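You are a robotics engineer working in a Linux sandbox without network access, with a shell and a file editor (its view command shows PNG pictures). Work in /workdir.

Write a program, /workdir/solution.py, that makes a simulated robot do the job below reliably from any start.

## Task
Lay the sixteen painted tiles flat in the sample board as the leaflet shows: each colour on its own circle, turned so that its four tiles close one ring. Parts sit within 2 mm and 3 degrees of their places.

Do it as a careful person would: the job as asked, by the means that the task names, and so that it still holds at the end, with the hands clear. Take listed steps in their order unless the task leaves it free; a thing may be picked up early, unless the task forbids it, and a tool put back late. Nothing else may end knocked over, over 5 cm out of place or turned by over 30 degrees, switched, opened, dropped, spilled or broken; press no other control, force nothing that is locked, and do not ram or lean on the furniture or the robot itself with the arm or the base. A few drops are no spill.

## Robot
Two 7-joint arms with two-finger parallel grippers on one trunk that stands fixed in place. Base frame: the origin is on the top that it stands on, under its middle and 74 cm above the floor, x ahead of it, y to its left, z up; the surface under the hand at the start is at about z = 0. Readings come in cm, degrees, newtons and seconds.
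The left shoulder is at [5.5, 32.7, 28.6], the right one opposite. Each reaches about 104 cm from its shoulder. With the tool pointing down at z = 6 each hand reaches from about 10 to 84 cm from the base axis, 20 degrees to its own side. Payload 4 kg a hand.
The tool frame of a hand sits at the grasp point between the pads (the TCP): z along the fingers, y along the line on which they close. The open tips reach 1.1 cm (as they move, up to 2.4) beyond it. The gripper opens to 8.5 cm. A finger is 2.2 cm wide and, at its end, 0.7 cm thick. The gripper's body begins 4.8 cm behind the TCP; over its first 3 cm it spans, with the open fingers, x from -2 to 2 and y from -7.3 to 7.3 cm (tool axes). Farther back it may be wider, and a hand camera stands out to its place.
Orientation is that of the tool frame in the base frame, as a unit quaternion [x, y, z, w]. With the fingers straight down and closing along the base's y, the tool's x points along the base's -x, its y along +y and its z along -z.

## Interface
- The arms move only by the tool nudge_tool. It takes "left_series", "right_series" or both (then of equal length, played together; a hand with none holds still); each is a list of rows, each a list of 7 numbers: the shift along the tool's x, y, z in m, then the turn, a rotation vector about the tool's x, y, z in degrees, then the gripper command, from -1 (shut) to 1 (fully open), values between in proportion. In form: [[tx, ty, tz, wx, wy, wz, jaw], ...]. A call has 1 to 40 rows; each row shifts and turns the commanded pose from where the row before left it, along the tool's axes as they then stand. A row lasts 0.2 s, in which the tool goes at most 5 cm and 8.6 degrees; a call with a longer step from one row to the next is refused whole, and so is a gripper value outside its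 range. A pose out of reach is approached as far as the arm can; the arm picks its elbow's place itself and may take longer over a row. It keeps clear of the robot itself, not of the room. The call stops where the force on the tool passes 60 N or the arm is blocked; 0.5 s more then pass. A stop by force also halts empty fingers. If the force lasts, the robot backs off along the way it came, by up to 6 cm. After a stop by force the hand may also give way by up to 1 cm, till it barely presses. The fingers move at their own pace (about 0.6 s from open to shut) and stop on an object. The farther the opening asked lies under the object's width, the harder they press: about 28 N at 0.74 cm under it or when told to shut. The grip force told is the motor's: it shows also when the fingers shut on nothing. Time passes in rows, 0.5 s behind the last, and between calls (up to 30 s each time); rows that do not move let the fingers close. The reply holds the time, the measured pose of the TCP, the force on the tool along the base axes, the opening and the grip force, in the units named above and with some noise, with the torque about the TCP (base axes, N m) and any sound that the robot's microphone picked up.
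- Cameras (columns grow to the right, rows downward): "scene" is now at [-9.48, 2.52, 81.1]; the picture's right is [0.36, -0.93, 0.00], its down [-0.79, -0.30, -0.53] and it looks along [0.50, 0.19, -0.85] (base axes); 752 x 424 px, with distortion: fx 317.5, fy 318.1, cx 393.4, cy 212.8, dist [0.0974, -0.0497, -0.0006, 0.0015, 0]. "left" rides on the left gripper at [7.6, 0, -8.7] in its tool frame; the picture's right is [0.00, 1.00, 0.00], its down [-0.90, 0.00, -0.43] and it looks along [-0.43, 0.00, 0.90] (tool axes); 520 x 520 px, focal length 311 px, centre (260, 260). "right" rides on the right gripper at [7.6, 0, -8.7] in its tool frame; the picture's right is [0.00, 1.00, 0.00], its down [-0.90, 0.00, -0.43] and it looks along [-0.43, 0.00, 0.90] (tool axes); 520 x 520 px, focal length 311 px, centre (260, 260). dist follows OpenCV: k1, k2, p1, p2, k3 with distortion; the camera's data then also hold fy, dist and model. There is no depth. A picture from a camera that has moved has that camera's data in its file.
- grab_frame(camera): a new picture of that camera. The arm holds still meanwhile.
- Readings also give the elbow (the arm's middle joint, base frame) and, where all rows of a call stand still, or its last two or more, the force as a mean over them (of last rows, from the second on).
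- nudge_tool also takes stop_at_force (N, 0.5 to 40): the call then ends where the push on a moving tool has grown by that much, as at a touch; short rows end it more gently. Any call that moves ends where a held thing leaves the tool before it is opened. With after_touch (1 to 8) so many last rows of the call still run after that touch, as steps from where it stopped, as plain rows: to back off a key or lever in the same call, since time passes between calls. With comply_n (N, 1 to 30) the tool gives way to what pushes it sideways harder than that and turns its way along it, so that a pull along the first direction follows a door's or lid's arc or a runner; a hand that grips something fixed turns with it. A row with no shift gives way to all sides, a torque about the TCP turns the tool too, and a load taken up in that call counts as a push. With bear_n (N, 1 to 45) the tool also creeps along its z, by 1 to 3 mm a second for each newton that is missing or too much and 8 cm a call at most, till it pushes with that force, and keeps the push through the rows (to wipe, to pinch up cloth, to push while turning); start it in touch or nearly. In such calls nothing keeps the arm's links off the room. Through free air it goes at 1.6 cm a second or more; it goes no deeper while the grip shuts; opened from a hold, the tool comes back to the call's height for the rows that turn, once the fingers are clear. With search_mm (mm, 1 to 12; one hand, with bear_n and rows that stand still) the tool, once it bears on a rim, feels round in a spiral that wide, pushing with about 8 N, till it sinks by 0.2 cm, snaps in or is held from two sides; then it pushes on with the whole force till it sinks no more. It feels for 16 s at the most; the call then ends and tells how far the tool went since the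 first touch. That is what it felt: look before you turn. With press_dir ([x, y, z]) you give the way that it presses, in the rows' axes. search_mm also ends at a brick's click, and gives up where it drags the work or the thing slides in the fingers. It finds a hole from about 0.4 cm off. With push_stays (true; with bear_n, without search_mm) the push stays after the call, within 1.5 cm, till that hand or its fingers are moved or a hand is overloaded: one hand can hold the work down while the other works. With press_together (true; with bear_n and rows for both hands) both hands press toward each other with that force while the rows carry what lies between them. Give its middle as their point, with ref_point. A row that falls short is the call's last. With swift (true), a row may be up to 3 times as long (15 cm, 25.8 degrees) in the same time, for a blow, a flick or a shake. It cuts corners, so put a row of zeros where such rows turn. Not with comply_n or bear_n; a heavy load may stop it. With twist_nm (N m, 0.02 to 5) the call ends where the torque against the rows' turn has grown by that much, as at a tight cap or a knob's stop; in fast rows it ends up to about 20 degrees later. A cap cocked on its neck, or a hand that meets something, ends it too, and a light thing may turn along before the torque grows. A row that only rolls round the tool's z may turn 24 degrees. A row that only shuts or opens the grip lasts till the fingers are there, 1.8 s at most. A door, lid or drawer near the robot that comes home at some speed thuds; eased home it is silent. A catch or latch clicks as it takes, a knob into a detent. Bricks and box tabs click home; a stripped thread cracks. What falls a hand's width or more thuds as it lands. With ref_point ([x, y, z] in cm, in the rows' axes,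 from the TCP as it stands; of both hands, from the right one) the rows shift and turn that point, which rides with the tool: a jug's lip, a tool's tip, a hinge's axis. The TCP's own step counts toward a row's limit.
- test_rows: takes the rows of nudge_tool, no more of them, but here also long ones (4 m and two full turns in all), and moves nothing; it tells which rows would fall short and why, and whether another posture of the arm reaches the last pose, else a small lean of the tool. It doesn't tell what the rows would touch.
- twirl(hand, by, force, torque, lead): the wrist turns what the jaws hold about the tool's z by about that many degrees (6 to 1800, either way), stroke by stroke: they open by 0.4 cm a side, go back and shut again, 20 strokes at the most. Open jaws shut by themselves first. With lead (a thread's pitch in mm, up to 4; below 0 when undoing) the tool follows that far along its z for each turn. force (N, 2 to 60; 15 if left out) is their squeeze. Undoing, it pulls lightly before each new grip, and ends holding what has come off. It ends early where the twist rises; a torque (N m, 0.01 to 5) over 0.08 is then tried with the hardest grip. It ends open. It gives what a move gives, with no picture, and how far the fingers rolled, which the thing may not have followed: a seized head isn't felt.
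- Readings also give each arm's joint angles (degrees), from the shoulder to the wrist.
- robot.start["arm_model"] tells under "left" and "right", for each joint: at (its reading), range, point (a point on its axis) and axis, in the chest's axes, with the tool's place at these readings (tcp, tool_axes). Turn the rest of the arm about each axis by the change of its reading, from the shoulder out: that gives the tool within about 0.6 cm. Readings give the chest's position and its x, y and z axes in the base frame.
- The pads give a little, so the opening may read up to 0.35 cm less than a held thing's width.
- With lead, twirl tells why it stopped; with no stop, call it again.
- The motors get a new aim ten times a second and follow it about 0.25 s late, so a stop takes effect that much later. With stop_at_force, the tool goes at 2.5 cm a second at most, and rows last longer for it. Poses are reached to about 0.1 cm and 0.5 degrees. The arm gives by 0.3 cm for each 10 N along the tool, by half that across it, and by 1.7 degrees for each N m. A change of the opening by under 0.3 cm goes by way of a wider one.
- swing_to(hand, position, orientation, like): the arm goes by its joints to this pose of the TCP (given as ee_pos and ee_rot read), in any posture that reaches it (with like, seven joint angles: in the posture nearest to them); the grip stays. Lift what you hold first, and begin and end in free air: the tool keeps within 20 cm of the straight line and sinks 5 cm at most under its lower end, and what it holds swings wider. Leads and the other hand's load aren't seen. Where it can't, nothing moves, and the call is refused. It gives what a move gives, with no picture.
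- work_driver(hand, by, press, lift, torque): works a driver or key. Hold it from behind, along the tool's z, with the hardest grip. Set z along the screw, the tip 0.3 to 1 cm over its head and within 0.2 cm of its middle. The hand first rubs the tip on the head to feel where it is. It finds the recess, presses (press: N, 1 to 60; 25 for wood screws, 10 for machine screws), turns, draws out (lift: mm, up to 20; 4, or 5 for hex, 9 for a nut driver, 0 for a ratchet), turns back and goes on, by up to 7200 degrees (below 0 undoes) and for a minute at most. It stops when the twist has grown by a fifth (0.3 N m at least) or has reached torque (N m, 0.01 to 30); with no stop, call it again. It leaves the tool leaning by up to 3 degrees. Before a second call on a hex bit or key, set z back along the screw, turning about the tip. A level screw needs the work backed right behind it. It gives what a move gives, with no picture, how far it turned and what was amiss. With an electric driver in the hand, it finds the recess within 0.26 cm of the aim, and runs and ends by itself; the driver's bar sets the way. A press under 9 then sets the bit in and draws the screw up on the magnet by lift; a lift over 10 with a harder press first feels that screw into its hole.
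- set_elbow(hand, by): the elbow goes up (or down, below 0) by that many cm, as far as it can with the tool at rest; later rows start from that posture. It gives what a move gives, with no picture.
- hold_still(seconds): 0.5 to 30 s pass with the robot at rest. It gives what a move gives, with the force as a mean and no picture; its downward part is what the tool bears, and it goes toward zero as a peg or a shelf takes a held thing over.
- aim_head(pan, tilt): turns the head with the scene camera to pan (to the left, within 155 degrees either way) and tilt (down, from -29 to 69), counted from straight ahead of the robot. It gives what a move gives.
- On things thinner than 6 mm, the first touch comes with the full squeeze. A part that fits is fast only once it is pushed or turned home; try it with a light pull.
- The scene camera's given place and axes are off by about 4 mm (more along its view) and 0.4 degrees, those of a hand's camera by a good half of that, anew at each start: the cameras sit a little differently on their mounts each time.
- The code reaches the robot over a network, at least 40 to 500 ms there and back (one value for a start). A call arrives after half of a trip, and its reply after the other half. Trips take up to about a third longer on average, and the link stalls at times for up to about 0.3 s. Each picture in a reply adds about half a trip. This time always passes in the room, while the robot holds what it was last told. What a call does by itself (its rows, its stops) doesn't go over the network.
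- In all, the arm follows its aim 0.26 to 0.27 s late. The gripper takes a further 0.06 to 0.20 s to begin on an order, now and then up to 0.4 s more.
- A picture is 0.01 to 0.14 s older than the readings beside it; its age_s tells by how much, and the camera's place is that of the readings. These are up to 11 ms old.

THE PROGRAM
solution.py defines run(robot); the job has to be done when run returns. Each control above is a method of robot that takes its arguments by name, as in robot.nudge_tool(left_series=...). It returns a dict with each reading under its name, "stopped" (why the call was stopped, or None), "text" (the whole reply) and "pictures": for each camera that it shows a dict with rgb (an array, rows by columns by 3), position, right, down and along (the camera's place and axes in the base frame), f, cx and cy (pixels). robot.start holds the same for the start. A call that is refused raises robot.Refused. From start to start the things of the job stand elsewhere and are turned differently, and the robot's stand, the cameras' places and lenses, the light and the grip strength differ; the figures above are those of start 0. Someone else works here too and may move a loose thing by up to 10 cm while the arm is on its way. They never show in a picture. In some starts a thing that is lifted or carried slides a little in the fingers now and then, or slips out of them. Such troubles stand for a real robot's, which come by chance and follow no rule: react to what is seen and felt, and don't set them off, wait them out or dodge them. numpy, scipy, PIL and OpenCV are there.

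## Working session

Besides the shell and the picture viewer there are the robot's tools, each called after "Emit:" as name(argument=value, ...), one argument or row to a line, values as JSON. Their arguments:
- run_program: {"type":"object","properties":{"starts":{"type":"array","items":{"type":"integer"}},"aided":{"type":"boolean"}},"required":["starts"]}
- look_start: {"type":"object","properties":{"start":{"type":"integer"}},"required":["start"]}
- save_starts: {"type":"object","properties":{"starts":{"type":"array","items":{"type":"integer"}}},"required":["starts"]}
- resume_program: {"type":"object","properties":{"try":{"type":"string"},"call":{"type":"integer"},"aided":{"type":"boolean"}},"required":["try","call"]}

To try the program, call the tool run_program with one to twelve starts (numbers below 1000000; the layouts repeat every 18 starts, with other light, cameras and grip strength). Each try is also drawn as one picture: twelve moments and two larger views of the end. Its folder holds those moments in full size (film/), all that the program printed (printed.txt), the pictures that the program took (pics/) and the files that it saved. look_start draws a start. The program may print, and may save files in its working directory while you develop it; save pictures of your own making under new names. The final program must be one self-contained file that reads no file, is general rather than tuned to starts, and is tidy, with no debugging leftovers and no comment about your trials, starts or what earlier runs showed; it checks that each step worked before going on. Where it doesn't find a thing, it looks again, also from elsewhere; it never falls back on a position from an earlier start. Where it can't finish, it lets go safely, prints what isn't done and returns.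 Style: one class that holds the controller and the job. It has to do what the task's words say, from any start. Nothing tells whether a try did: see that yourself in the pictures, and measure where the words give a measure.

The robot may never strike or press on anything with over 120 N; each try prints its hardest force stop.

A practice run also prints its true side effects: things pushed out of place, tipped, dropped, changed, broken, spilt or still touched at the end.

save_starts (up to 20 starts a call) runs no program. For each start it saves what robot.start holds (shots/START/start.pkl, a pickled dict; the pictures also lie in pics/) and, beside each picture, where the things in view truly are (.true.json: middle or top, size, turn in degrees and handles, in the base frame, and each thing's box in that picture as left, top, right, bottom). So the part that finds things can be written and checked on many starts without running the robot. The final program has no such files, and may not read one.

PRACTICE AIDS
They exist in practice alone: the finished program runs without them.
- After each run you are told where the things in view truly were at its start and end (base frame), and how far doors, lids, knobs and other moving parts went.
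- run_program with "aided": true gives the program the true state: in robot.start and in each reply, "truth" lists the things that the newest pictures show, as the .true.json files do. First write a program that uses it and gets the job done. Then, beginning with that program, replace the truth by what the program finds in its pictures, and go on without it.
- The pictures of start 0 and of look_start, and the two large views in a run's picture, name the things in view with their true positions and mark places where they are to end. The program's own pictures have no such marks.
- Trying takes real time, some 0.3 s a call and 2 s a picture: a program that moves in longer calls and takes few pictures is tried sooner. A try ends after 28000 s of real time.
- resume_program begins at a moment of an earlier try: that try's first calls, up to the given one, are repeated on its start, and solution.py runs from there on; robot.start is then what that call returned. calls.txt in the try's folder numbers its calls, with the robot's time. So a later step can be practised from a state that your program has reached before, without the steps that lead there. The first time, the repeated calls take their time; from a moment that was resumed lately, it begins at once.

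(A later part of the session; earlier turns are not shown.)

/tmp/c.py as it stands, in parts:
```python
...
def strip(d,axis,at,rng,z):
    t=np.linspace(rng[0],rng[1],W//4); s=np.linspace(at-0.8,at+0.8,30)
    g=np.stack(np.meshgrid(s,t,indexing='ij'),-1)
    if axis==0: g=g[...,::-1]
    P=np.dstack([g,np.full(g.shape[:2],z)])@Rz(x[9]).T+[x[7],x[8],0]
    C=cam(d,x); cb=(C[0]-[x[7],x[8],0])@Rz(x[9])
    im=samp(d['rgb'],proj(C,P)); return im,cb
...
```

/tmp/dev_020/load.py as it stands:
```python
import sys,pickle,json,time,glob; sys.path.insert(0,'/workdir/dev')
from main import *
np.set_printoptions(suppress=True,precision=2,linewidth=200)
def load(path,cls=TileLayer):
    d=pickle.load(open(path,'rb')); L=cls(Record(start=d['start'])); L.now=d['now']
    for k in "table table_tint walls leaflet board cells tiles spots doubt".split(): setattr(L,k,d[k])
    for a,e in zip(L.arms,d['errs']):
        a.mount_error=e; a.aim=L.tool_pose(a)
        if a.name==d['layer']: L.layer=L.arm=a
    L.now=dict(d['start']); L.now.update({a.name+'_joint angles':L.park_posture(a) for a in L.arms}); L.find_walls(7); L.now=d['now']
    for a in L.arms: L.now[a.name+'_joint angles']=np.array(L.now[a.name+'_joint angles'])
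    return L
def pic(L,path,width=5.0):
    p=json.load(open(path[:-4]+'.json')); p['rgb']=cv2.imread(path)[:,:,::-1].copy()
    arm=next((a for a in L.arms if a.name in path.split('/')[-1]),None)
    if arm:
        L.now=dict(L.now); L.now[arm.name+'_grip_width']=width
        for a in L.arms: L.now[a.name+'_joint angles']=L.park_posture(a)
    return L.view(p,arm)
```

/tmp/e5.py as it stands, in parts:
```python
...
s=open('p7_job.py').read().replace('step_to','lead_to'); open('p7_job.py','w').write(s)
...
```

Emit:
run_program(
  starts=[1000,1001,1002,1003,1004,1005,1006,1007,1008,1009,1010,1011],
)

```text
start 1000: the program ran to its end; ended at 704 s after 368 calls; force stops 0; side effects: none; picture: runs/023_start1000/film.png
truly, at the start (base frame, cm): sample board middle [46.9, 1.0, 1.1], turned 0.0 degrees; orange tile middle [93.8, 0.7, 0.5], turned 133.0 degrees; orange tile middle [28.0, -2.3, 0.5], turned -65.0 degrees; orange tile middle [16.7, 23.3, 0.5], turned 85.0 degrees; orange tile middle [67.9, -6.8, 0.5], turned -52.0 degrees; blue tile middle [25.1, 13.8, 0.5], turned -86.0 degrees; blue tile middle [30.3, -19.2, 0.5], turned -52.0 degrees; blue tile middle [19.6, -17.1, 0.5], turned 78.0 degrees; blue tile middle [54.2, -22.5, 0.5], turned -123.0 degrees; green tile middle [71.9, -23.2, 0.5], turned -165.0 degrees; green tile middle [11.4, -6.1, 0.5], turned 174.0 degrees; green tile middle [16.8, 9.0, 0.5], turned 173.0 degrees; green tile middle [66.2, 12.3, 0.5], turned 2.0 degrees; grey tile middle [80.5, 17.2, 0.5], turned 55.0 degrees; grey tile middle [69.2, 3.9, 0.5], turned 15.0 degrees; grey tile middle [80.1, -16.4, 0.5], turned 161.0 degrees
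truly, at the end (base frame, cm): sample board middle [46.9, 1.0, 1.1], turned 0.0 degrees; orange tile middle [38.2, 10.4, 2.3], turned 91.0 degrees; orange tile middle [43.5, 5.2, 2.3], turned -90.0 degrees; orange tile middle [38.2, 5.1, 2.3], turned -180.0 degrees; orange tile middle [43.4, 10.4, 2.3], turned 0.0 degrees; blue tile middle [55.5, 5.1, 2.3], turned -90.0 degrees; blue tile middle [55.4, 10.5, 2.3], turned 0.0 degrees; blue tile middle [50.1, 10.5, 2.3], turned 90.0 degrees; blue tile middle [50.2, 5.2, 2.3], turned -180.0 degrees; green tile middle [38.3, -1.5, 2.3], turned 90.0 degrees; green tile middle [43.5, -6.9, 2.3], turned -90.0 degrees; green tile middle [38.2, -6.8, 2.3], turned -180.0 degrees; green tile middle [43.5, -1.5, 2.3], turned 0.0 degrees; grey tile middle [50.2, -6.8, 2.3], turned -180.0 degrees; grey tile middle [50.2, -1.5, 2.3], turned 90.0 degrees; grey tile middle [55.5, -6.8, 2.3], turned -90.0 degrees
All sixteen tiles are laid.

start 1001: the program ran to its end; ended at 868 s after 421 calls; force stops 0; side effects: none; picture: runs/023_start1001/film.png
truly, at the start (base frame, cm): sample board middle [45.2, 1.6, 1.1], turned -4.0 degrees; orange tile middle [62.8, -25.5, 0.5], turned -106.0 degrees; orange tile middle [5.5, -20.8, 0.5], turned -69.0 degrees; orange tile middle [15.2, -22.1, 0.5], turned -155.0 degrees; orange tile middle [63.3, 2.2, 0.5], turned 103.0 degrees; blue tile middle [23.9, 9.3, 0.5], turned 61.0 degrees; blue tile middle [26.6, -5.6, 0.5], turned 153.0 degrees; blue tile middle [26.6, -18.9, 0.5], turned 143.0 degrees; blue tile middle [51.0, -20.0, 0.5], turned -163.0 degrees; green tile middle [92.2, 6.2, 0.5], turned -94.0 degrees; green tile middle [14.9, 14.8, 0.5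], turned -132.0 degrees; green tile middle [14.1, 3.1, 0.5], turned -156.0 degrees; green tile middle [69.8, 12.6, 0.5], turned -135.0 degrees; grey tile middle [72.8, -4.4, 0.5], turned 21.0 degrees; grey tile middle [80.4, 11.4, 0.5], turned -148.0 degrees; grey tile middle [72.2, -13.0, 0.5], turned -178.0 degrees
truly, at the end (base frame, cm): sample board middle [45.2, 1.6, 1.1], turned -4.0 degrees; orange tile middle [42.4, 11.2, 2.3], turned -3.0 degrees; orange tile middle [36.8, 6.4, 2.3], turned 177.0 degrees; orange tile middle [42.1, 5.9, 2.3], turned -94.0 degrees; orange tile middle [37.1, 11.6, 2.3], turned 87.0 degrees; blue tile middle [49.2, 10.9, 2.3], turned 86.0 degrees; blue tile middle [54.1, 5.2, 2.3], turned -93.0 degrees; blue tile middle [54.4, 10.5, 2.3], turned -3.0 degrees; blue tile middle [48.8, 5.6, 2.3], turned 177.0 degrees; green tile middle [41.7, -0.7, 2.3], turned -3.0 degrees; green tile middle [41.4, -6.0, 2.3], turned -94.0 degrees; green tile middle [36.1, -5.6, 2.3], turned 176.0 degrees; green tile middle [36.4, -0.4, 2.3], turned 86.0 degrees; grey tile middle [53.6, -1.5, 2.3], turned -3.0 degrees; grey tile middle [53.3, -6.7, 2.3], turned -94.0 degrees; grey tile middle [48.0, -6.4, 2.3], turned 176.0 degrees
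All sixteen tiles are laid.

start 1002: the program ran to its end; ended at 736 s after 410 calls; force stops 0; side effects: none; picture: runs/023_start1002/film.png
truly, at the start (base frame, cm): sample board middle [47.9, 5.1, 1.1], turned 1.0 degrees; orange tile middle [72.7, 7.3, 0.5], turned -164.0 degrees; orange tile middle [15.0, -7.9, 0.5], turned -171.0 degrees; orange tile middle [9.9, -0.2, 0.5], turned -180.0 degrees; orange tile middle [54.8, -15.0, 0.5], turned 161.0 degrees; blue tile middle [25.0, 11.4, 0.5], turned -12.0 degrees; blue tile middle [20.4, -21.8, 0.5], turned 83.0 degrees; blue tile middle [24.8, 2.9, 0.5], turned -112.0 degrees; blue tile middle [81.3, 23.5, 0.5], turned 91.0 degrees; green tile middle [74.0, -22.7, 0.5], turned -84.0 degrees; green tile middle [11.6, 22.0, 0.5], turned -115.0 degrees; green tile middle [12.2, 6.8, 0.5], turned 90.0 degrees; green tile middle [77.3, -14.3, 0.5], turned 75.0 degrees; grey tile middle [61.0, -22.7, 0.5], turned 8.0 degrees; grey tile middle [67.7, -7.4, 0.5], turned -34.0 degrees; grey tile middle [86.9, 0.2, 0.5], turned 18.0 degrees
truly, at the end (base frame, cm): sample board middle [47.9, 5.1, 1.1], turned 1.0 degrees; orange tile middle [39.2, 14.5, 2.3], turned 91.0 degrees; orange tile middle [39.3, 9.2, 2.3], turned -179.0 degrees; orange tile middle [44.5, 14.5, 2.3], turned 1.0 degrees; orange tile middle [44.6, 9.3, 2.3], turned -89.0 degrees; blue tile middle [56.5, 14.7, 2.3], turned 1.0 degrees; blue tile middle [51.2, 9.3, 2.3], turned -179.0 degrees; blue tile middle [56.5, 9.4, 2.3], turned -89.0 degrees; blue tile middle [51.1, 14.6, 2.3], turned 91.0 degrees; green tile middle [44.6, 2.5, 2.3], turned 1.0 degrees; green tile middle [44.7, -2.8, 2.3], turned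 -89.0 degrees; green tile middle [39.3, 2.4, 2.3], turned 90.0 degrees; green tile middle [39.4, -2.8, 2.3], turned -180.0 degrees; grey tile middle [56.6, 2.7, 2.3], turned 1.0 degrees; grey tile middle [56.7, -2.6, 2.3], turned -90.0 degrees; grey tile middle [51.4, 2.6, 2.3], turned 91.0 degrees
The grey tile is not in the fingers; looking for it.
All sixteen tiles are laid.

start 1003: the program ran to its end; ended at 802 s after 408 calls; force stops 0; side effects: none; picture: runs/023_start1003/film.png
truly, at the start (base frame, cm): sample board middle [46.8, -3.8, 1.1], turned 93.0 degrees; orange tile middle [87.2, -3.6, 0.5], turned -173.0 degrees; orange tile middle [20.0, 2.1, 0.5], turned 17.0 degrees; orange tile middle [9.5, -6.4, 0.5], turned 126.0 degrees; orange tile middle [67.8, -22.4, 0.5], turned 84.0 degrees; blue tile middle [38.3, 15.0, 0.5], turned 110.0 degrees; blue tile middle [27.0, -10.9, 0.5], turned -42.0 degrees; blue tile middle [20.1, -23.8, 0.5], turned -6.0 degrees; blue tile middle [82.4, 19.6, 0.5], turned 130.0 degrees; green tile middle [71.2, 15.1, 0.5], turned 3.0 degrees; green tile middle [14.1, 25.3, 0.5], turned 118.0 degrees; green tile middle [26.6, 10.4, 0.5], turned 88.0 degrees; green tile middle [66.2, 6.1, 0.5], turned 150.0 degrees; grey tile middle [66.6, -6.4, 0.5], turned -84.0 degrees; grey tile middle [75.3, -0.1, 0.5], turned -28.0 degrees; grey tile middle [48.4, 15.6, 0.5], turned 90.0 degrees
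truly, at the end (base frame, cm): sample board middle [46.8, -3.8, 1.1], turned 93.0 degrees; orange tile middle [37.8, -12.9, 2.3], turned -177.0 degrees; orange tile middle [42.8, -7.3, 2.3], turned 3.0 degrees; orange tile middle [43.0, -12.6, 2.3], turned -87.0 degrees; orange tile middle [37.5, -7.6, 2.3], turned 93.0 degrees; blue tile middle [37.2, -0.9, 2.3], turned -177.0 degrees; blue tile middle [42.5, -0.6, 2.3], turned -87.0 degrees; blue tile middle [42.2, 4.7, 2.3], turned 3.0 degrees; blue tile middle [37.0, 4.4, 2.3], turned 93.0 degrees; green tile middle [54.8, -6.7, 2.3], turned 3.0 degrees; green tile middle [55.0, -12.0, 2.3], turned -87.0 degrees; green tile middle [49.8, -12.3, 2.3], turned -177.0 degrees; green tile middle [49.5, -7.0, 2.3], turned 93.0 degrees; grey tile middle [54.2, 5.2, 2.3], turned 3.0 degrees; grey tile middle [54.5, 0.0, 2.3], turned -87.0 degrees; grey tile middle [49.0, 5.0, 2.3], turned 93.0 degrees
Trouble: the tile in the fingers is not to be made out.
All sixteen tiles are laid.

start 1004: the program ran to its end; ended at 668 s after 384 calls; force stops 0; side effects: none; picture: runs/023_start1004/film.png
truly, at the start (base frame, cm): sample board middle [46.2, 3.0, 1.1], turned -3.0 degrees; orange tile middle [80.1, -20.2, 0.5], turned 19.0 degrees; orange tile middle [14.4, 13.5, 0.5], turned -123.0 degrees; orange tile middle [12.2, 5.2, 0.5], turned 20.0 degrees; orange tile middle [50.7, -20.4, 0.5], turned 19.0 degrees; blue tile middle [22.6, -22.1, 0.5], turned 164.0 degrees; blue tile middle [24.5, -6.3, 0.5], turned 83.0 degrees; blue tile middle [39.5, -17.0, 0.5], turned 157.0 degrees; blue tile middle [83.2, -3.8, 0.5], turned -176.0 degrees; green tile middle [67.0, 5.4, 0.5],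 turned 19.0 degrees; green tile middle [23.2, 15.5, 0.5], turned -157.0 degrees; green tile middle [27.5, 2.8, 0.5], turned -85.0 degrees; green tile middle [75.3, 8.8, 0.5], turned 50.0 degrees; grey tile middle [66.4, 12.8, 0.5], turned -85.0 degrees; grey tile middle [93.2, -14.5, 0.5], turned 159.0 degrees; grey tile middle [60.8, -17.0, 0.5], turned 141.0 degrees
truly, at the end (base frame, cm): sample board middle [46.2, 3.0, 1.1], turned -3.0 degrees; orange tile middle [37.9, 12.9, 2.3], turned 87.0 degrees; orange tile middle [43.0, 7.3, 2.3], turned -93.0 degrees; orange tile middle [37.7, 7.6, 2.3], turned 177.0 degrees; orange tile middle [43.3, 12.6, 2.3], turned -2.0 degrees; blue tile middle [55.0, 6.8, 2.3], turned -93.0 degrees; blue tile middle [49.9, 12.3, 2.3], turned 88.0 degrees; blue tile middle [49.7, 7.0, 2.3], turned 177.0 degrees; blue tile middle [55.2, 12.1, 2.3], turned -3.0 degrees; green tile middle [37.4, 0.9, 2.3], turned 87.0 degrees; green tile middle [37.1, -4.4, 2.3], turned 177.0 degrees; green tile middle [42.5, -4.7, 2.3], turned -93.0 degrees; green tile middle [42.7, 0.6, 2.3], turned -3.0 degrees; grey tile middle [54.5, -5.2, 2.3], turned -93.0 degrees; grey tile middle [49.4, 0.3, 2.3], turned 87.0 degrees; grey tile middle [49.2, -5.0, 2.3], turned 177.0 degrees
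All sixteen tiles are laid.

start 1005: the program ran to its end; ended at 980 s after 458 calls; force stops 0; side effects: none; picture: runs/023_start1005/film.png
truly, at the start (base frame, cm): sample board middle [24.1, 13.2, 1.1], turned -96.0 degrees; orange tile middle [44.8, -20.2, 0.5], turned 94.0 degrees; orange tile middle [30.8, 33.1, 0.5], turned 18.0 degrees; orange tile middle [35.8, 45.7, 0.5], turned 90.0 degrees; orange tile middle [42.8, 8.2, 0.5], turned -89.0 degrees; blue tile middle [40.5, 34.6, 0.5], turned 51.0 degrees; blue tile middle [27.1, 44.8, 0.5], turned 103.0 degrees; blue tile middle [28.3, -34.1, 0.5], turned -31.0 degrees; green tile middle [2.2, -22.3, 0.5], turned -162.0 degrees; green tile middle [35.9, 52.9, 0.5], turned -74.0 degrees; green tile middle [11.2, 58.1, 0.5], turned 62.0 degrees; green tile middle [29.1, -19.1, 0.5], turned 18.0 degrees; grey tile middle [13.9, -7.3, 0.5], turned 51.0 degrees; grey tile middle [31.2, -5.7, 0.5], turned -108.0 degrees; grey tile middle [45.9, -9.4, 0.5], turned -4.0 degrees; grey tile middle [18.0, 32.3, 0.5], turned 112.0 degrees
truly, at the end (base frame, cm): sample board middle [24.1, 13.2, 1.1], turned -96.0 degrees; orange tile middle [29.1, 21.4, 2.3], turned 84.0 degrees; orange tile middle [34.4, 20.9, 2.3], turned -6.0 degrees; orange tile middle [28.5, 16.1, 2.3], turned 174.0 degrees; orange tile middle [33.8, 15.6, 2.3], turned -96.0 degrees; blue tile middle [27.8, 9.4, 2.3], turned 84.0 degrees; blue tile middle [33.1, 8.9, 2.3], turned -6.0 degrees; blue tile middle [32.6, 3.6, 2.3], turned -96.0 degrees; blue tile middle [27.3, 4.2, 2.3], turned 174.0 degrees; green tile middle [16.6, 17.4, 2.3], turned 174.0 degrees; green tile middle [21.9, 16.9, 2.3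], turned -96.0 degrees; green tile middle [17.2, 22.7, 2.3], turned 84.0 degrees; green tile middle [22.5, 22.1, 2.3], turned -6.0 degrees; grey tile middle [15.9, 10.8, 2.3], turned 84.0 degrees; grey tile middle [20.6, 4.9, 2.3], turned -96.0 degrees; grey tile middle [21.2, 10.1, 2.3], turned -6.0 degrees
The green tile is not in the fingers; looking for it.
All sixteen tiles are laid.

start 1006: the program ran to its end; ended at 833 s after 461 calls; force stops 0; side effects: none; picture: runs/023_start1006/film.png
truly, at the start (base frame, cm): sample board middle [46.0, 1.7, 1.1], turned 0.0 degrees; orange tile middle [88.0, 2.2, 0.5], turned 70.0 degrees; orange tile middle [22.8, 1.9, 0.5], turned 102.0 degrees; orange tile middle [26.3, -6.5, 0.5], turned 105.0 degrees; orange tile middle [82.3, -15.7, 0.5], turned 155.0 degrees; blue tile middle [22.0, 22.1, 0.5], turned 95.0 degrees; blue tile middle [15.0, -6.2, 0.5], turned -116.0 degrees; blue tile middle [42.1, -19.8, 0.5], turned 100.0 degrees; blue tile middle [68.8, 13.0, 0.5], turned 50.0 degrees; green tile middle [76.1, 23.0, 0.5], turned -173.0 degrees; green tile middle [9.5, 5.1, 0.5], turned 142.0 degrees; green tile middle [25.4, 11.5, 0.5], turned 56.0 degrees; green tile middle [68.7, 0.5, 0.5], turned 92.0 degrees; grey tile middle [93.5, -5.8, 0.5], turned 101.0 degrees; grey tile middle [69.3, -10.1, 0.5], turned -122.0 degrees; grey tile middle [50.9, -22.5, 0.5], turned 0.0 degrees
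truly, at the end (base frame, cm): sample board middle [46.0, 1.7, 1.1], turned 0.0 degrees; orange tile middle [37.4, 5.8, 2.3], turned 180.0 degrees; orange tile middle [37.4, 11.1, 2.3], turned 90.0 degrees; orange tile middle [42.7, 11.1, 2.3], turned 0.0 degrees; orange tile middle [42.6, 5.8, 2.3], turned -90.0 degrees; blue tile middle [54.6, 5.8, 2.3], turned -90.0 degrees; blue tile middle [49.4, 5.8, 2.3], turned 180.0 degrees; blue tile middle [49.4, 11.1, 2.3], turned 90.0 degrees; blue tile middle [54.7, 11.1, 2.3], turned 0.0 degrees; green tile middle [42.6, -6.2, 2.3], turned -90.0 degrees; green tile middle [37.4, -6.1, 2.3], turned -180.0 degrees; green tile middle [37.4, -0.8, 2.3], turned 90.0 degrees; green tile middle [42.7, -0.9, 2.3], turned 0.0 degrees; grey tile middle [49.4, -6.1, 2.3], turned -180.0 degrees; grey tile middle [54.7, -6.1, 2.3], turned -89.0 degrees; grey tile middle [54.7, -0.9, 2.3], turned 0.0 degrees
The orange tile is not in the fingers; looking for it.
The orange tile is not in the fingers; looking for it.
The blue tile is not in the fingers; looking for it.
The grey tile is not in the fingers; looking for it.
The grey tile is not in the fingers; looking for it.
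All sixteen tiles are laid.

start 1007: the program ran to its end; ended at 889 s after 417 calls; force stops 0; side effects: none; picture: runs/023_start1007/film.png
truly, at the start (base frame, cm): sample board middle [43.4, 3.0, 1.1], turned 3.0 degrees; orange tile middle [67.0, -17.3, 0.5], turned -174.0 degrees; orange tile middle [8.6, 8.5, 0.5], turned 60.0 degrees; orange tile middle [11.1, -1.9, 0.5], turned -136.0 degrees; orange tile middle [74.1, -6.8, 0.5], turned -160.0 degrees; blue tile middle [1.0, -18.3, 0.5], turned -178.0 degrees; blue tile middle [31.4, -23.3, 0.5], turned -84.0 degrees; blue tile middle [21.4, -7.6, 0.5], turned 65.0 degrees; blue tile middle [94.0, 6.0, 0.5], turned -128.0 degrees; green tile middle [62.4, 12.7, 0.5], turned 23.0 degrees; green tile middle [23.0, 9.9, 0.5], turned 19.0 degrees; green tile middle [15.6, 21.3, 0.5], turned 119.0 degrees; green tile middle [76.3, 14.5, 0.5], turned 34.0 degrees; grey tile middle [82.1, -17.6, 0.5], turned -161.0 degrees; grey tile middle [60.0, -15.3, 0.5], turned 91.0 degrees; grey tile middle [63.8, -3.1, 0.5], turned 32.0 degrees
truly, at the end (base frame, cm): sample board middle [43.4, 3.0, 1.1], turned 3.0 degrees; orange tile middle [34.5, 6.7, 2.3], turned -177.0 degrees; orange tile middle [34.3, 12.1, 2.3], turned 93.0 degrees; orange tile middle [39.8, 7.1, 2.3], turned -87.0 degrees; orange tile middle [39.5, 12.3, 2.3], turned 3.0 degrees; blue tile middle [46.5, 7.4, 2.3], turned -177.0 degrees; blue tile middle [51.8, 7.6, 2.3], turned -87.0 degrees; blue tile middle [51.5, 12.9, 2.3], turned 3.0 degrees; blue tile middle [46.3, 12.7, 2.3], turned 93.0 degrees; green tile middle [40.4, -5.0, 2.3], turned -87.0 degrees; green tile middle [40.1, 0.3, 2.3],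 turned 3.0 degrees; green tile middle [34.8, 0.1, 2.3], turned 93.0 degrees; green tile middle [35.1, -5.2, 2.3], turned -177.0 degrees; grey tile middle [52.4, -4.4, 2.3], turned -87.0 degrees; grey tile middle [46.9, 0.6, 2.3], turned 93.0 degrees; grey tile middle [52.1, 0.9, 2.3], turned 3.0 degrees
The orange tile is not in the fingers; looking for it.
The blue tile is not in the fingers; looking for it.
The green tile is not in the fingers; looking for it.
The green tile is not in the fingers; looking for it.
All sixteen tiles are laid.

start 1008: the program ran to its end; ended at 694 s after 390 calls; force stops 0; side effects: none; picture: runs/023_start1008/film.png
truly, at the start (base frame, cm): sample board middle [46.0, 1.7, 1.1], turned 0.0 degrees; orange tile middle [76.1, -9.0, 0.5], turned 9.0 degrees; orange tile middle [27.2, -3.3, 0.5], turned 52.0 degrees; orange tile middle [15.7, 21.3, 0.5], turned -149.0 degrees; orange tile middle [77.8, 16.7, 0.5], turned -78.0 degrees; blue tile middle [10.5, 9.8, 0.5], turned -58.0 degrees; blue tile middle [36.9, -20.6, 0.5], turned 115.0 degrees; blue tile middle [7.2, -24.2, 0.5], turned 177.0 degrees; blue tile middle [47.9, -21.9, 0.5], turned -89.0 degrees; green tile middle [72.5, 4.1, 0.5], turned 98.0 degrees; green tile middle [21.2, 11.8, 0.5], turned -12.0 degrees; green tile middle [13.8, -2.0, 0.5], turned -71.0 degrees; green tile middle [76.2, -21.3, 0.5], turned 135.0 degrees; grey tile middle [59.8, -25.0, 0.5], turned -6.0 degrees; grey tile middle [86.2, 3.0, 0.5], turned -29.0 degrees; grey tile middle [66.9, 12.6, 0.5], turned -59.0 degrees
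truly, at the end (base frame, cm): sample board middle [46.0, 1.7, 1.1], turned 0.0 degrees; orange tile middle [42.7, 11.1, 2.3], turned 0.0 degrees; orange tile middle [37.4, 11.1, 2.3], turned 90.0 degrees; orange tile middle [42.7, 5.8, 2.3], turned -90.0 degrees; orange tile middle [37.3, 5.9, 2.3], turned -180.0 degrees; blue tile middle [54.7, 11.1, 2.3], turned 0.0 degrees; blue tile middle [49.4, 11.1, 2.3], turned 90.0 degrees; blue tile middle [49.3, 5.8, 2.3], turned 180.0 degrees; blue tile middle [54.7, 5.8, 2.3], turned -90.0 degrees; green tile middle [42.7, -6.1, 2.3], turned -90.0 degrees; green tile middle [42.7, -0.9, 2.3], turned 0.0 degrees; green tile middle [37.4, -6.2, 2.3], turned -180.0 degrees; green tile middle [37.4, -0.8, 2.3], turned 90.0 degrees; grey tile middle [54.7, -0.9, 2.3], turned 0.0 degrees; grey tile middle [54.7, -6.2, 2.3], turned -90.0 degrees; grey tile middle [49.3, -6.2, 2.3], turned -180.0 degrees
All sixteen tiles are laid.

start 1009: the program ran to its end; ended at 815 s after 415 calls; force stops 0; side effects: none; picture: runs/023_start1009/film.png
truly, at the start (base frame, cm): sample board middle [45.3, 2.3, 1.1], turned -1.0 degrees; orange tile middle [77.5, -7.0, 0.5], turned 78.0 degrees; orange tile middle [21.4, 8.5, 0.5], turned 116.0 degrees; orange tile middle [33.9, -23.5, 0.5], turned -56.0 degrees; orange tile middle [77.3, 1.7, 0.5], turned 79.0 degrees; blue tile middle [9.2, 14.3, 0.5], turned -143.0 degrees; blue tile middle [16.2, 24.6, 0.5], turned -177.0 degrees; blue tile middle [24.4, -11.0, 0.5], turned 178.0 degrees; blue tile middle [73.6, 12.7, 0.5], turned 123.0 degrees; green tile middle [93.2, 7.9, 0.5], turned -7.0 degrees; green tile middle [19.4, -23.4, 0.5], turned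 -71.0 degrees; green tile middle [28.1, -1.1, 0.5], turned -171.0 degrees; green tile middle [66.9, -12.2, 0.5], turned 90.0 degrees; grey tile middle [78.0, 26.5, 0.5], turned -45.0 degrees; grey tile middle [66.6, 3.5, 0.5], turned -169.0 degrees; grey tile middle [65.4, 14.1, 0.5], turned 105.0 degrees
truly, at the end (base frame, cm): sample board middle [45.3, 2.3, 1.1], turned -1.0 degrees; orange tile middle [36.7, 6.7, 2.3], turned 179.0 degrees; orange tile middle [36.9, 11.9, 2.3], turned 89.0 degrees; orange tile middle [42.1, 6.5, 2.3], turned -91.0 degrees; orange tile middle [42.1, 11.8, 2.3], turned -1.0 degrees; blue tile middle [54.0, 6.3, 2.3], turned -91.0 degrees; blue tile middle [54.2, 11.6, 2.3], turned -1.0 degrees; blue tile middle [48.7, 6.4, 2.3], turned 179.0 degrees; blue tile middle [48.8, 11.7, 2.3], turned 89.0 degrees; green tile middle [42.0, -0.2, 2.3], turned -1.0 degrees; green tile middle [41.9, -5.5, 2.3], turned -91.0 degrees; green tile middle [36.6, -5.4, 2.3], turned 179.0 degrees; green tile middle [36.7, -0.1, 2.3], turned 90.0 degrees; grey tile middle [48.6, -0.3, 2.3], turned 89.0 degrees; grey tile middle [53.8, -5.7, 2.3], turned -91.0 degrees; grey tile middle [53.9, -0.4, 2.3], turned -1.0 degrees
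The orange tile is not in the fingers; looking for it.
All sixteen tiles are laid.

start 1010: the program ran to its end; ended at 1031 s after 544 calls; force stops 0; side effects: none; picture: runs/023_start1010/film.png
truly, at the start (base frame, cm): sample board middle [28.6, 15.4, 1.1], turned -87.0 degrees; orange tile middle [21.1, -5.3, 0.5], turned 24.0 degrees; orange tile middle [27.0, 33.4, 0.5], turned -173.0 degrees; orange tile middle [33.5, 50.2, 0.5], turned 130.0 degrees; orange tile middle [29.9, -5.2, 0.5], turned -52.0 degrees; blue tile middle [43.8, 49.5, 0.5], turned 54.0 degrees; blue tile middle [51.8, -20.4, 0.5], turned 123.0 degrees; green tile middle [39.2, -17.3, 0.5], turned 21.0 degrees; green tile middle [43.7, 33.7, 0.5], turned 68.0 degrees; green tile middle [23.5, 43.8, 0.5], turned 153.0 degrees; green tile middle [3.2, -14.9, 0.5], turned 41.0 degrees; grey tile middle [39.7, -6.7, 0.5], turned -66.0 degrees; grey tile middle [19.6, -33.1, 0.5], turned 30.0 degrees; grey tile middle [22.0, -15.1, 0.5], turned -83.0 degrees; grey tile middle [15.6, 37.7, 0.5], turned 90.0 degrees; leaflet middle [60.7, 11.3, 13.3], turned -91.0 degrees
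truly, at the end (base frame, cm): sample board middle [28.6, 15.4, 1.1], turned -87.0 degrees; orange tile middle [37.6, 24.4, 2.3], turned 2.0 degrees; orange tile middle [32.6, 18.9, 2.3], turned -177.0 degrees; orange tile middle [32.3, 24.2, 2.3], turned 93.0 degrees; orange tile middle [37.9, 19.2, 2.3], turned -87.0 degrees; blue tile middle [32.9, 12.3, 2.3], turned 93.0 degrees; blue tile middle [38.4, 7.2, 2.3], turned -87.0 degrees; blue tile middle [38.2, 12.5, 2.3], turned 2.0 degrees; blue tile middle [33.1, 7.0, 2.3], turned -177.0 degrees; green tile middle [25.6, 23.9, 2.3], turned 3.0 degrees; green tile middle [25.9, 18.7, 2.3], turned -87.0 degrees; green tile middle [20.4, 23.7, 2.3], turned 93.0 degrees; green tile middle [20.6, 18.4, 2.3], turned -178.0 degrees; grey tile middle [26.4, 6.7, 2.3], turned -87.0 degrees; grey tile middle [21.1, 6.4, 2.3], turned -177.0 degrees; grey tile middle [26.1, 12.0, 2.3], turned 3.0 degrees
The orange tile is not in the fingers; looking for it.
The green tile is not in the fingers; looking for it.
All sixteen tiles are laid.

start 1011: the program ran to its end; ended at 861 s after 419 calls; force stops 0; side effects: none; picture: runs/023_start1011/film.png
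truly, at the start (base frame, cm): sample board middle [47.7, 3.6, 1.1], turned 1.0 degrees; orange tile middle [92.2, -17.7, 0.5], turned -136.0 degrees; orange tile middle [25.0, -5.5, 0.5], turned 11.0 degrees; orange tile middle [35.7, -19.2, 0.5], turned -110.0 degrees; orange tile middle [44.7, -18.3, 0.5], turned -158.0 degrees; blue tile middle [15.0, 16.0, 0.5], turned 103.0 degrees; blue tile middle [24.3, -31.4, 0.5], turned -123.0 degrees; blue tile middle [25.0, -15.1, 0.5], turned -74.0 degrees; blue tile middle [75.3, 24.3, 0.5], turned -6.0 degrees; green tile middle [72.3, 8.4, 0.5], turned 133.0 degrees; green tile middle [27.6, 2.8, 0.5], turned 10.0 degrees; green tile middle [9.5, -1.3, 0.5], turned -95.0 degrees; green tile middle [67.3, -3.8, 0.5], turned 131.0 degrees; grey tile middle [75.7, -3.5, 0.5], turned -3.0 degrees; grey tile middle [59.3, -20.4, 0.5], turned -146.0 degrees; grey tile middle [86.0, 11.2, 0.5], turned 131.0 degrees
truly, at the end (base frame, cm): sample board middle [47.7, 3.6, 1.1], turned 1.0 degrees; orange tile middle [38.8, 12.9, 2.3], turned 91.0 degrees; orange tile middle [44.1, 13.0, 2.3], turned 1.0 degrees; orange tile middle [38.9, 7.6, 2.3], turned -179.0 degrees; orange tile middle [44.2, 7.7, 2.3], turned -89.0 degrees; blue tile middle [50.8, 13.1, 2.3], turned 91.0 degrees; blue tile middle [56.2, 8.0, 2.3], turned -89.0 degrees; blue tile middle [56.1, 13.3, 2.3], turned 2.0 degrees; blue tile middle [50.9, 7.9, 2.3], turned -178.0 degrees; green tile middle [39.1, 0.9, 2.3], turned 92.0 degrees; green tile middle [44.4, 1.0, 2.3], turned 1.0 degrees; green tile middle [39.2, -4.4, 2.3], turned -179.0 degrees; green tile middle [44.5, -4.3, 2.3], turned -89.0 degrees; grey tile middle [51.1, 1.1, 2.3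], turned 92.0 degrees; grey tile middle [51.2, -4.1, 2.3], turned -179.0 degrees; grey tile middle [56.5, -4.0, 2.3], turned -89.0 degrees
All sixteen tiles are laid.
```

```bash
cd /workdir; ls runs/023_start1003 runs/023_start1003/film; cat runs/023_start1003/printed.txt; grep -n "hold_still" runs/023_start1003/calls.txt; ls runs/023_start1003/pics | wc -l; cat dev/mont.py
```

```text
runs/023_start1003:
calls.txt
film
film.png
pics
printed.txt
solution.py

runs/023_start1003/film:
00_0s.png
01_37s.png
02_102s.png
03_140s.png
04_193s.png
05_286s.png
06_389s.png
07_492s.png
08_606s.png
09_643s.png
10_723s.png
11_802s.png
Trouble: the tile in the fingers is not to be made out.
All sixteen tiles are laid.
67:67 176.8 s hold_still
220
import cv2,glob,sys,numpy as np
run=sys.argv[1]; ims=[]
for n in sys.argv[2:]:
    f=glob.glob(f'/workdir/runs/{run}/pics/{int(n):03d}_*.png')[0]; im=cv2.resize(cv2.imread(f),(400,400)); cv2.putText(im,n,(5,20),0,.6,(0,0,255),2); ims.append(im)
while len(ims)%4: ims.append(ims[0]*0)
cv2.imwrite('/tmp/m.png',np.vstack([np.hstack(ims[i:i+4]) for i in range(0,len(ims),4)]))
```

```bash
cd /workdir/dev; cat > chk.py <<'E'
import numpy as np,sys
# start: board x y yaw ; then tiles colour x y yaw
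D='''1000 46.9 1.0 0|o 38.2 10.4 91;o 43.5 5.2 -90;o 38.2 5.1 -180;o 43.4 10.4 0;b 55.5 5.1 -90;b 55.4 10.5 0;b 50.1 10.5 90;b 50.2 5.2 -180;g 38.3 -1.5 90;g 43.5 -6.9 -90;g 38.2 -6.8 -180;g 43.5 -1.5 0;y 50.2 -6.8 -180;y 50.2 -1.5 90;y 55.5 -6.8 -90
1001 45.2 1.6 -4|o 42.4 11.2 -3;o 36.8 6.4 177;o 42.1 5.9 -94;o 37.1 11.6 87;b 49.2 10.9 86;b 54.1 5.2 -93;b 54.4 10.5 -3;b 48.8 5.6 177;g 41.7 -0.7 -3;g 41.4 -6.0 -94;g 36.1 -5.6 176;g 36.4 -0.4 86;y 53.6 -1.5 -3;y 53.3 -6.7 -94;y 48.0 -6.4 176
1002 47.9 5.1 1|o 39.2 14.5 91;o 39.3 9.2 -179;o 44.5 14.5 1;o 44.6 9.3 -89;b 56.5 14.7 1;b 51.2 9.3 -179;b 56.5 9.4 -89;b 51.1 14.6 91;g 44.6 2.5 1;g 44.7 -2.8 -89;g 39.3 2.4 90;g 39.4 -2.8 -180;y 56.6 2.7 1;y 56.7 -2.6 -90;y 51.4 2.6 91
1003 46.8 -3.8 93|o 37.8 -12.9 -177;o 42.8 -7.3 3;o 43.0 -12.6 -87;o 37.5 -7.6 93;b 37.2 -0.9 -177;b 42.5 -0.6 -87;b 42.2 4.7 3;b 37.0 4.4 93;g 54.8 -6.7 3;g 55.0 -12.0 -87;g 49.8 -12.3 -177;g 49.5 -7.0 93;y 54.2 5.2 3;y 54.5 0.0 -87;y 49.0 5.0 93
1004 46.2 3.0 -3|o 37.9 12.9 87;o 43.0 7.3 -93;o 37.7 7.6 177;o 43.3 12.6 -2;b 55.0 6.8 -93;b 49.9 12.3 88;b 49.7 7.0 177;b 55.2 12.1 -3;g 37.4 0.9 87;g 37.1 -4.4 177;g 42.5 -4.7 -93;g 42.7 0.6 -3;y 54.5 -5.2 -93;y 49.4 0.3 87;y 49.2 -5.0 177
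1005 24.1 13.2 -96|o 29.1 21.4 84;o 34.4 20.9 -6;o 28.5 16.1 174;o 33.8 15.6 -96;b 27.8 9.4 84;b 33.1 8.9 -6;b 32.6 3.6 -96;b 27.3 4.2 174;g 16.6 17.4 174;g 21.9 16.9 -96;g 17.2 22.7 84;g 22.5 22.1 -6;y 15.9 10.8 84;y 20.6 4.9 -96;y 21.2 10.1 -6
1006 46.0 1.7 0|o 37.4 5.8 180;o 37.4 11.1 90;o 42.7 11.1 0;o 42.6 5.8 -90;b 54.6 5.8 -90;b 49.4 5.8 180;b 49.4 11.1 90;b 54.7 11.1 0;g 42.6 -6.2 -90;g 37.4 -6.1 -180;g 37.4 -0.8 90;g 42.7 -0.9 0;y 49.4 -6.1 -180;y 54.7 -6.1 -89;y 54.7 -0.9 0
1007 43.4 3.0 3|o 34.5 6.7 -177;o 34.3 12.1 93;o 39.8 7.1 -87;o 39.5 12.3 3;b 46.5 7.4 -177;b 51.8 7.6 -87;b 51.5 12.9 3;b 46.3 12.7 93;g 40.4 -5.0 -87;g 40.1 0.3 3;g 34.8 0.1 93;g 35.1 -5.2 -177;y 52.4 -4.4 -87;y 46.9 0.6 93;y 52.1 0.9 3
1008 46.0 1.7 0|o 42.7 11.1 0;o 37.4 11.1 90;o 42.7 5.8 -90;o 37.3 5.9 -180;b 54.7 11.1 0;b 49.4 11.1 90;b 49.3 5.8 180;b 54.7 5.8 -90;g 42.7 -6.1 -90;g 42.7 -0.9 0;g 37.4 -6.2 -180;g 37.4 -0.8 90;y 54.7 -0.9 0;y 54.7 -6.2 -90;y 49.3 -6.2 -180
1009 45.3 2.3 -1|o 36.7 6.7 179;o 36.9 11.9 89;o 42.1 6.5 -91;o 42.1 11.8 -1;b 54.0 6.3 -91;b 54.2 11.6 -1;b 48.7 6.4 179;b 48.8 11.7 89;g 42.0 -0.2 -1;g 41.9 -5.5 -91;g 36.6 -5.4 179;g 36.7 -0.1 90;y 48.6 -0.3 89;y 53.8 -5.7 -91;y 53.9 -0.4 -1
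1010 28.6 15.4 -87|o 37.6 24.4 2;o 32.6 18.9 -177;o 32.3 24.2 93;o 37.9 19.2 -87;b 32.9 12.3 93;b 38.4 7.2 -87;b 38.2 12.5 2;b 33.1 7.0 -177;g 25.6 23.9 3;g 25.9 18.7 -87;g 20.4 23.7 93;g 20.6 18.4 -178;y 26.4 6.7 -87;y 21.1 6.4 -177;y 26.1 12.0 3
1011 47.7 3.6 1|o 38.8 12.9 91;o 44.1 13.0 1;o 38.9 7.6 -179;o 44.2 7.7 -89;b 50.8 13.1 91;b 56.2 8.0 -89;b 56.1 13.3 2;b 50.9 7.9 -178;g 39.1 0.9 92;g 44.4 1.0 1;g 39.2 -4.4 -179;g 44.5 -4.3 -89;y 51.1 1.1 92;y 51.2 -4.1 -179;y 56.5 -4.0 -89'''
P=dict(o=(-6,6),b=(6,6),g=(-6,-6),y=(6,-6))
R=lambda a:np.array([[np.cos(np.radians(a)),-np.sin(np.radians(a))],[np.sin(np.radians(a)),np.cos(np.radians(a))]])
from scipy.optimize import minimize
for l in (open(sys.argv[1]).read().strip() if sys.argv[1:] else D).split('\n'):
    h,t=l.split('|'); n,bx,by,ba=map(float,h.split()); T=[(s.split()[0],*map(float,s.split()[1:])) for s in t.split(';')]
    def err(d):
        a=ba+d[2]; E=[]
        for c,x,y,w in T:
            q=round((w-a)/90)*90
            E.append([*(np.array([x,y])-([bx+d[0],by+d[1]]+R(a)@(np.array(P[c])+[0,.8]+R(q)@[2.65,2.65]))),w-a-q])
        return np.array(E)
    d=minimize(lambda d:(err(d)[:,:2]**2).sum(),[0,0,0],bounds=[(-.05,.05)]*2+[(-.5,.5)]).x   # within the rounding of the board's figures
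    E=err(d); print(int(n),'worst mm',(10*np.linalg.norm(E[:,:2],axis=1).max()).round(1),'deg',abs(E[:,2]).max().round(1),'distinct',len({(c,round((w-ba)/90)%4) for c,x,y,w in T}))
E
python3 chk.py
```

```text
1000 worst mm 1.1 deg 0.8 distinct 15
1001 worst mm 0.9 deg 0.6 distinct 15
1002 worst mm 0.9 deg 0.7 distinct 15
1003 worst mm 0.7 deg 0.2 distinct 15
1004 worst mm 0.8 deg 0.6 distinct 15
1005 worst mm 0.8 deg 0.1 distinct 15
1006 worst mm 0.9 deg 1.0 distinct 15
1007 worst mm 0.9 deg 0.2 distinct 15
1008 worst mm 1.1 deg 0.1 distinct 15
1009 worst mm 1.1 deg 1.0 distinct 15
1010 worst mm 0.9 deg 0.5 distinct 15
1011 worst mm 0.7 deg 0.7 distinct 15
```

```bash
cd /workdir; sed -n 58,82p runs/023_start1003/calls.txt; ls runs/023_start1003/pics | grep png | tr '\n' ' ' | cut -c1-900
```

```text
58 162.6 s test_rows
59 164.0 s swing_to
60 165.9 s nudge_tool
61 167.3 s nudge_tool
62 168.9 s swing_to
63 170.6 s swing_to
64 172.6 s swing_to
65 174.8 s swing_to
66 174.9 s grab_frame
67 176.8 s hold_still
68 177.6 s nudge_tool
69 180.0 s swing_to
70 181.9 s swing_to
71 183.7 s swing_to
72 185.2 s swing_to
73 193.4 s nudge_tool
74 194.8 s nudge_tool
75 195.8 s nudge_tool
76 197.1 s swing_to
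77 199.3 s swing_to
78 202.2 s swing_to
79 203.2 s aim_head
80 203.3 s grab_frame
81 209.9 s swing_to
82 210.0 s grab_frame
000_left.png 000_right.png 000_scene.png 005_scene.png 012_scene.png 015_right.png 017_right.png 020_right.png 022_right.png 026_left.png 029_left.png 033_left.png 036_left.png 039_left.png 042_left.png 045_left.png 048_left.png 049_scene.png 053_left.png 062_left.png 069_left.png 070_scene.png 074_left.png 084_left.png 100_scene.png 102_right.png 104_right.png 107_right.png 109_right.png 113_left.png 115_left.png 119_left.png 121_left.png 124_left.png 126_left.png 130_left.png 133_left.png 136_left.png 137_scene.png 140_left.png 150_left.png 156_left.png 157_scene.png 159_left.png 169_left.png 175_left.png 176_scene.png 178_left.png 179_scene.png 181_left.png 197_left.png 198_scene.png 200_left.png 206_left.png 212_left.png 213_scene.png 215_left.png 224_left.png 230_left.png 231_scene.png 233_left.png 240_left.png 247_left.png 248_scene.png 250_left.png 257_left.png 263_left.png 264_sc
```

```bash
cd /workdir; python3 - <<'E'
import cv2,numpy as np
ims=[cv2.imread(f'runs/023_start1003/pics/{n}_left.png') for n in ('074','084','062')]
cv2.imwrite('/tmp/m.png',np.hstack(ims))
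E
cat runs/023_start1003/pics/084_left.json; grep -c grab_frame runs/023_start1003/calls.txt; grep -n grab_frame runs/023_start1003/calls.txt | head -24 | tr '\n' ';'
```

```text
{"position": [42.59, -2.86, 13.27], "right": [0.999, 0.0458, -0.0023], "down": [0.0362, -0.7582, 0.651], "along": [0.0281, -0.6505, -0.759], "f": 310.6, "cx": 260.0, "cy": 260.0, "age_s": 0.038}107
4:4 5.1 s grab_frame;9:9 31.1 s grab_frame;11:11 37.4 s grab_frame;13:13 40.0 s grab_frame;15:15 44.4 s grab_frame;17:17 47.8 s grab_frame;20:20 71.9 s grab_frame;22:22 74.3 s grab_frame;25:25 81.1 s grab_frame;27:27 86.0 s grab_frame;29:29 102.1 s grab_frame;31:31 107.6 s grab_frame;33:33 114.2 s grab_frame;35:35 122.8 s grab_frame;36:36 124.0 s grab_frame;39:39 132.4 s grab_frame;47:47 142.4 s grab_frame;53:53 148.1 s grab_frame;54:54 150.4 s grab_frame;57:57 162.1 s grab_frame;66:66 174.9 s grab_frame;80:80 203.3 s grab_frame;82:82 210.0 s grab_frame;84:84 212.6 s grab_frame;
```

View /tmp/m.png

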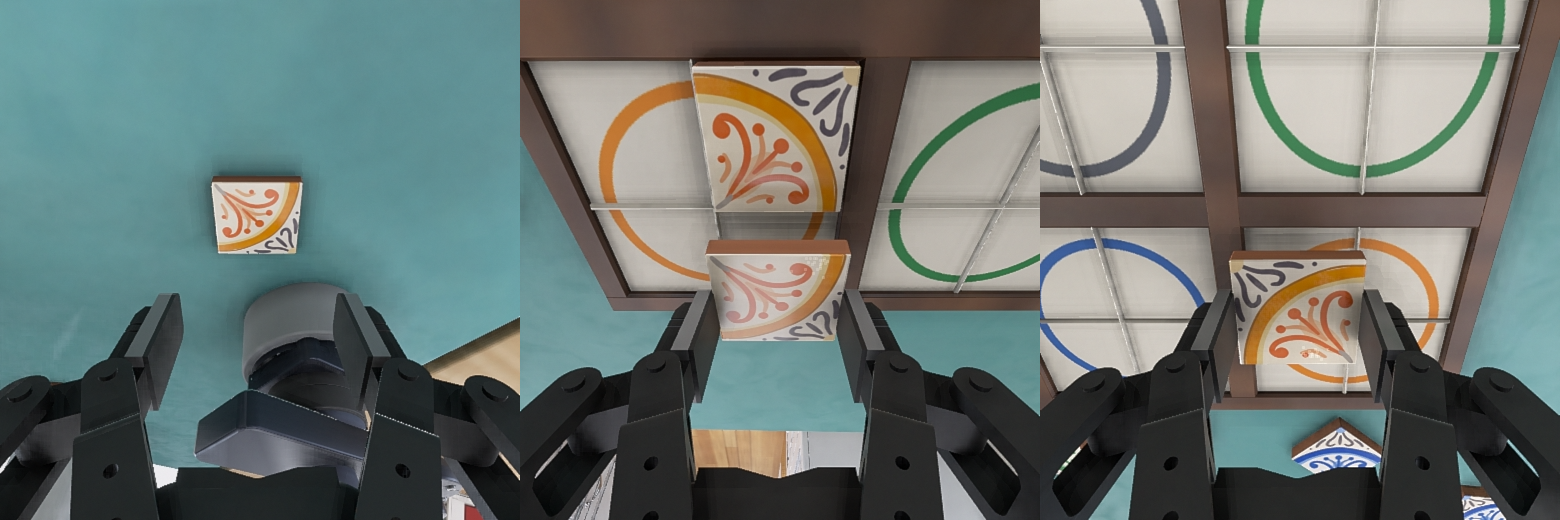

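```bash
cd /workdir/dev; cat t_inhand.py | head -40; ls ../shots | head; cat ../runs/023_start1003/pics/000_left.json
```

```text
import sys; sys.path.insert(0,'/workdir/dev')
from load import *
for run in sys.argv[1:]:
  L=load(f'{run}/end.pkl'); print(L.layer.mount_error)
  for c in L.cells: c.filled=False
  for f in sorted(glob.glob(f'{run}/pics/*_{L.layer.name}.png'))[1:]:
    v=pic(L,f); lean=tilt_of(v.tool)*np.sign(v.tool[2,0]); out=f[-13:-10]
    if v.tool[2,3]<7.5:
        for q in range(4):
            P=inv(L.grip(q,round(lean/15)*15,.5)); t=L.fit_tile(v,v.tool@P,v.open)
            if t: D=inv(v.tool)@t.pose@frame(yaw=90*q); print(out,'hand',round(lean),step_between(inv(L.grip(0,round(lean/15)*15,.5)),D),t.colour,round(t.match,3),t.absorbed)
    elif v.tool[2,3]<13:
        v=pic(L,f,5.7); t0=time.time(); ts=L.find_tiles(v); dt=time.time()-t0
        for t in ts:
            u=L.fit_tile(v,t.pose,v.open)
            if u: print(out,'free',u.pose[:3,3],Rotation.from_matrix(u.pose[:3,:3]).as_euler('xyz',degrees=True),u.colour,round(u.match,3),round(t.match,3),round(u.grain,3),u.absorbed,round(dt,1))
0
1
10
11
12
13
14
15
16
17
{"position": [28.8, 25.82, 47.69], "right": [0.0007, 1.0, 0.0014], "down": [0.9025, -0.0013, 0.4306], "along": [0.4306, 0.0009, -0.9025], "f": 310.6, "cx": 260.0, "cy": 260.0, "age_s": 0.013}
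```

Emit:
save_starts(
  starts=[1003],
)

```text
shots/1003: start.pkl, pics/000_scene.true.json, pics/000_right.true.json, pics/000_left.true.json
```

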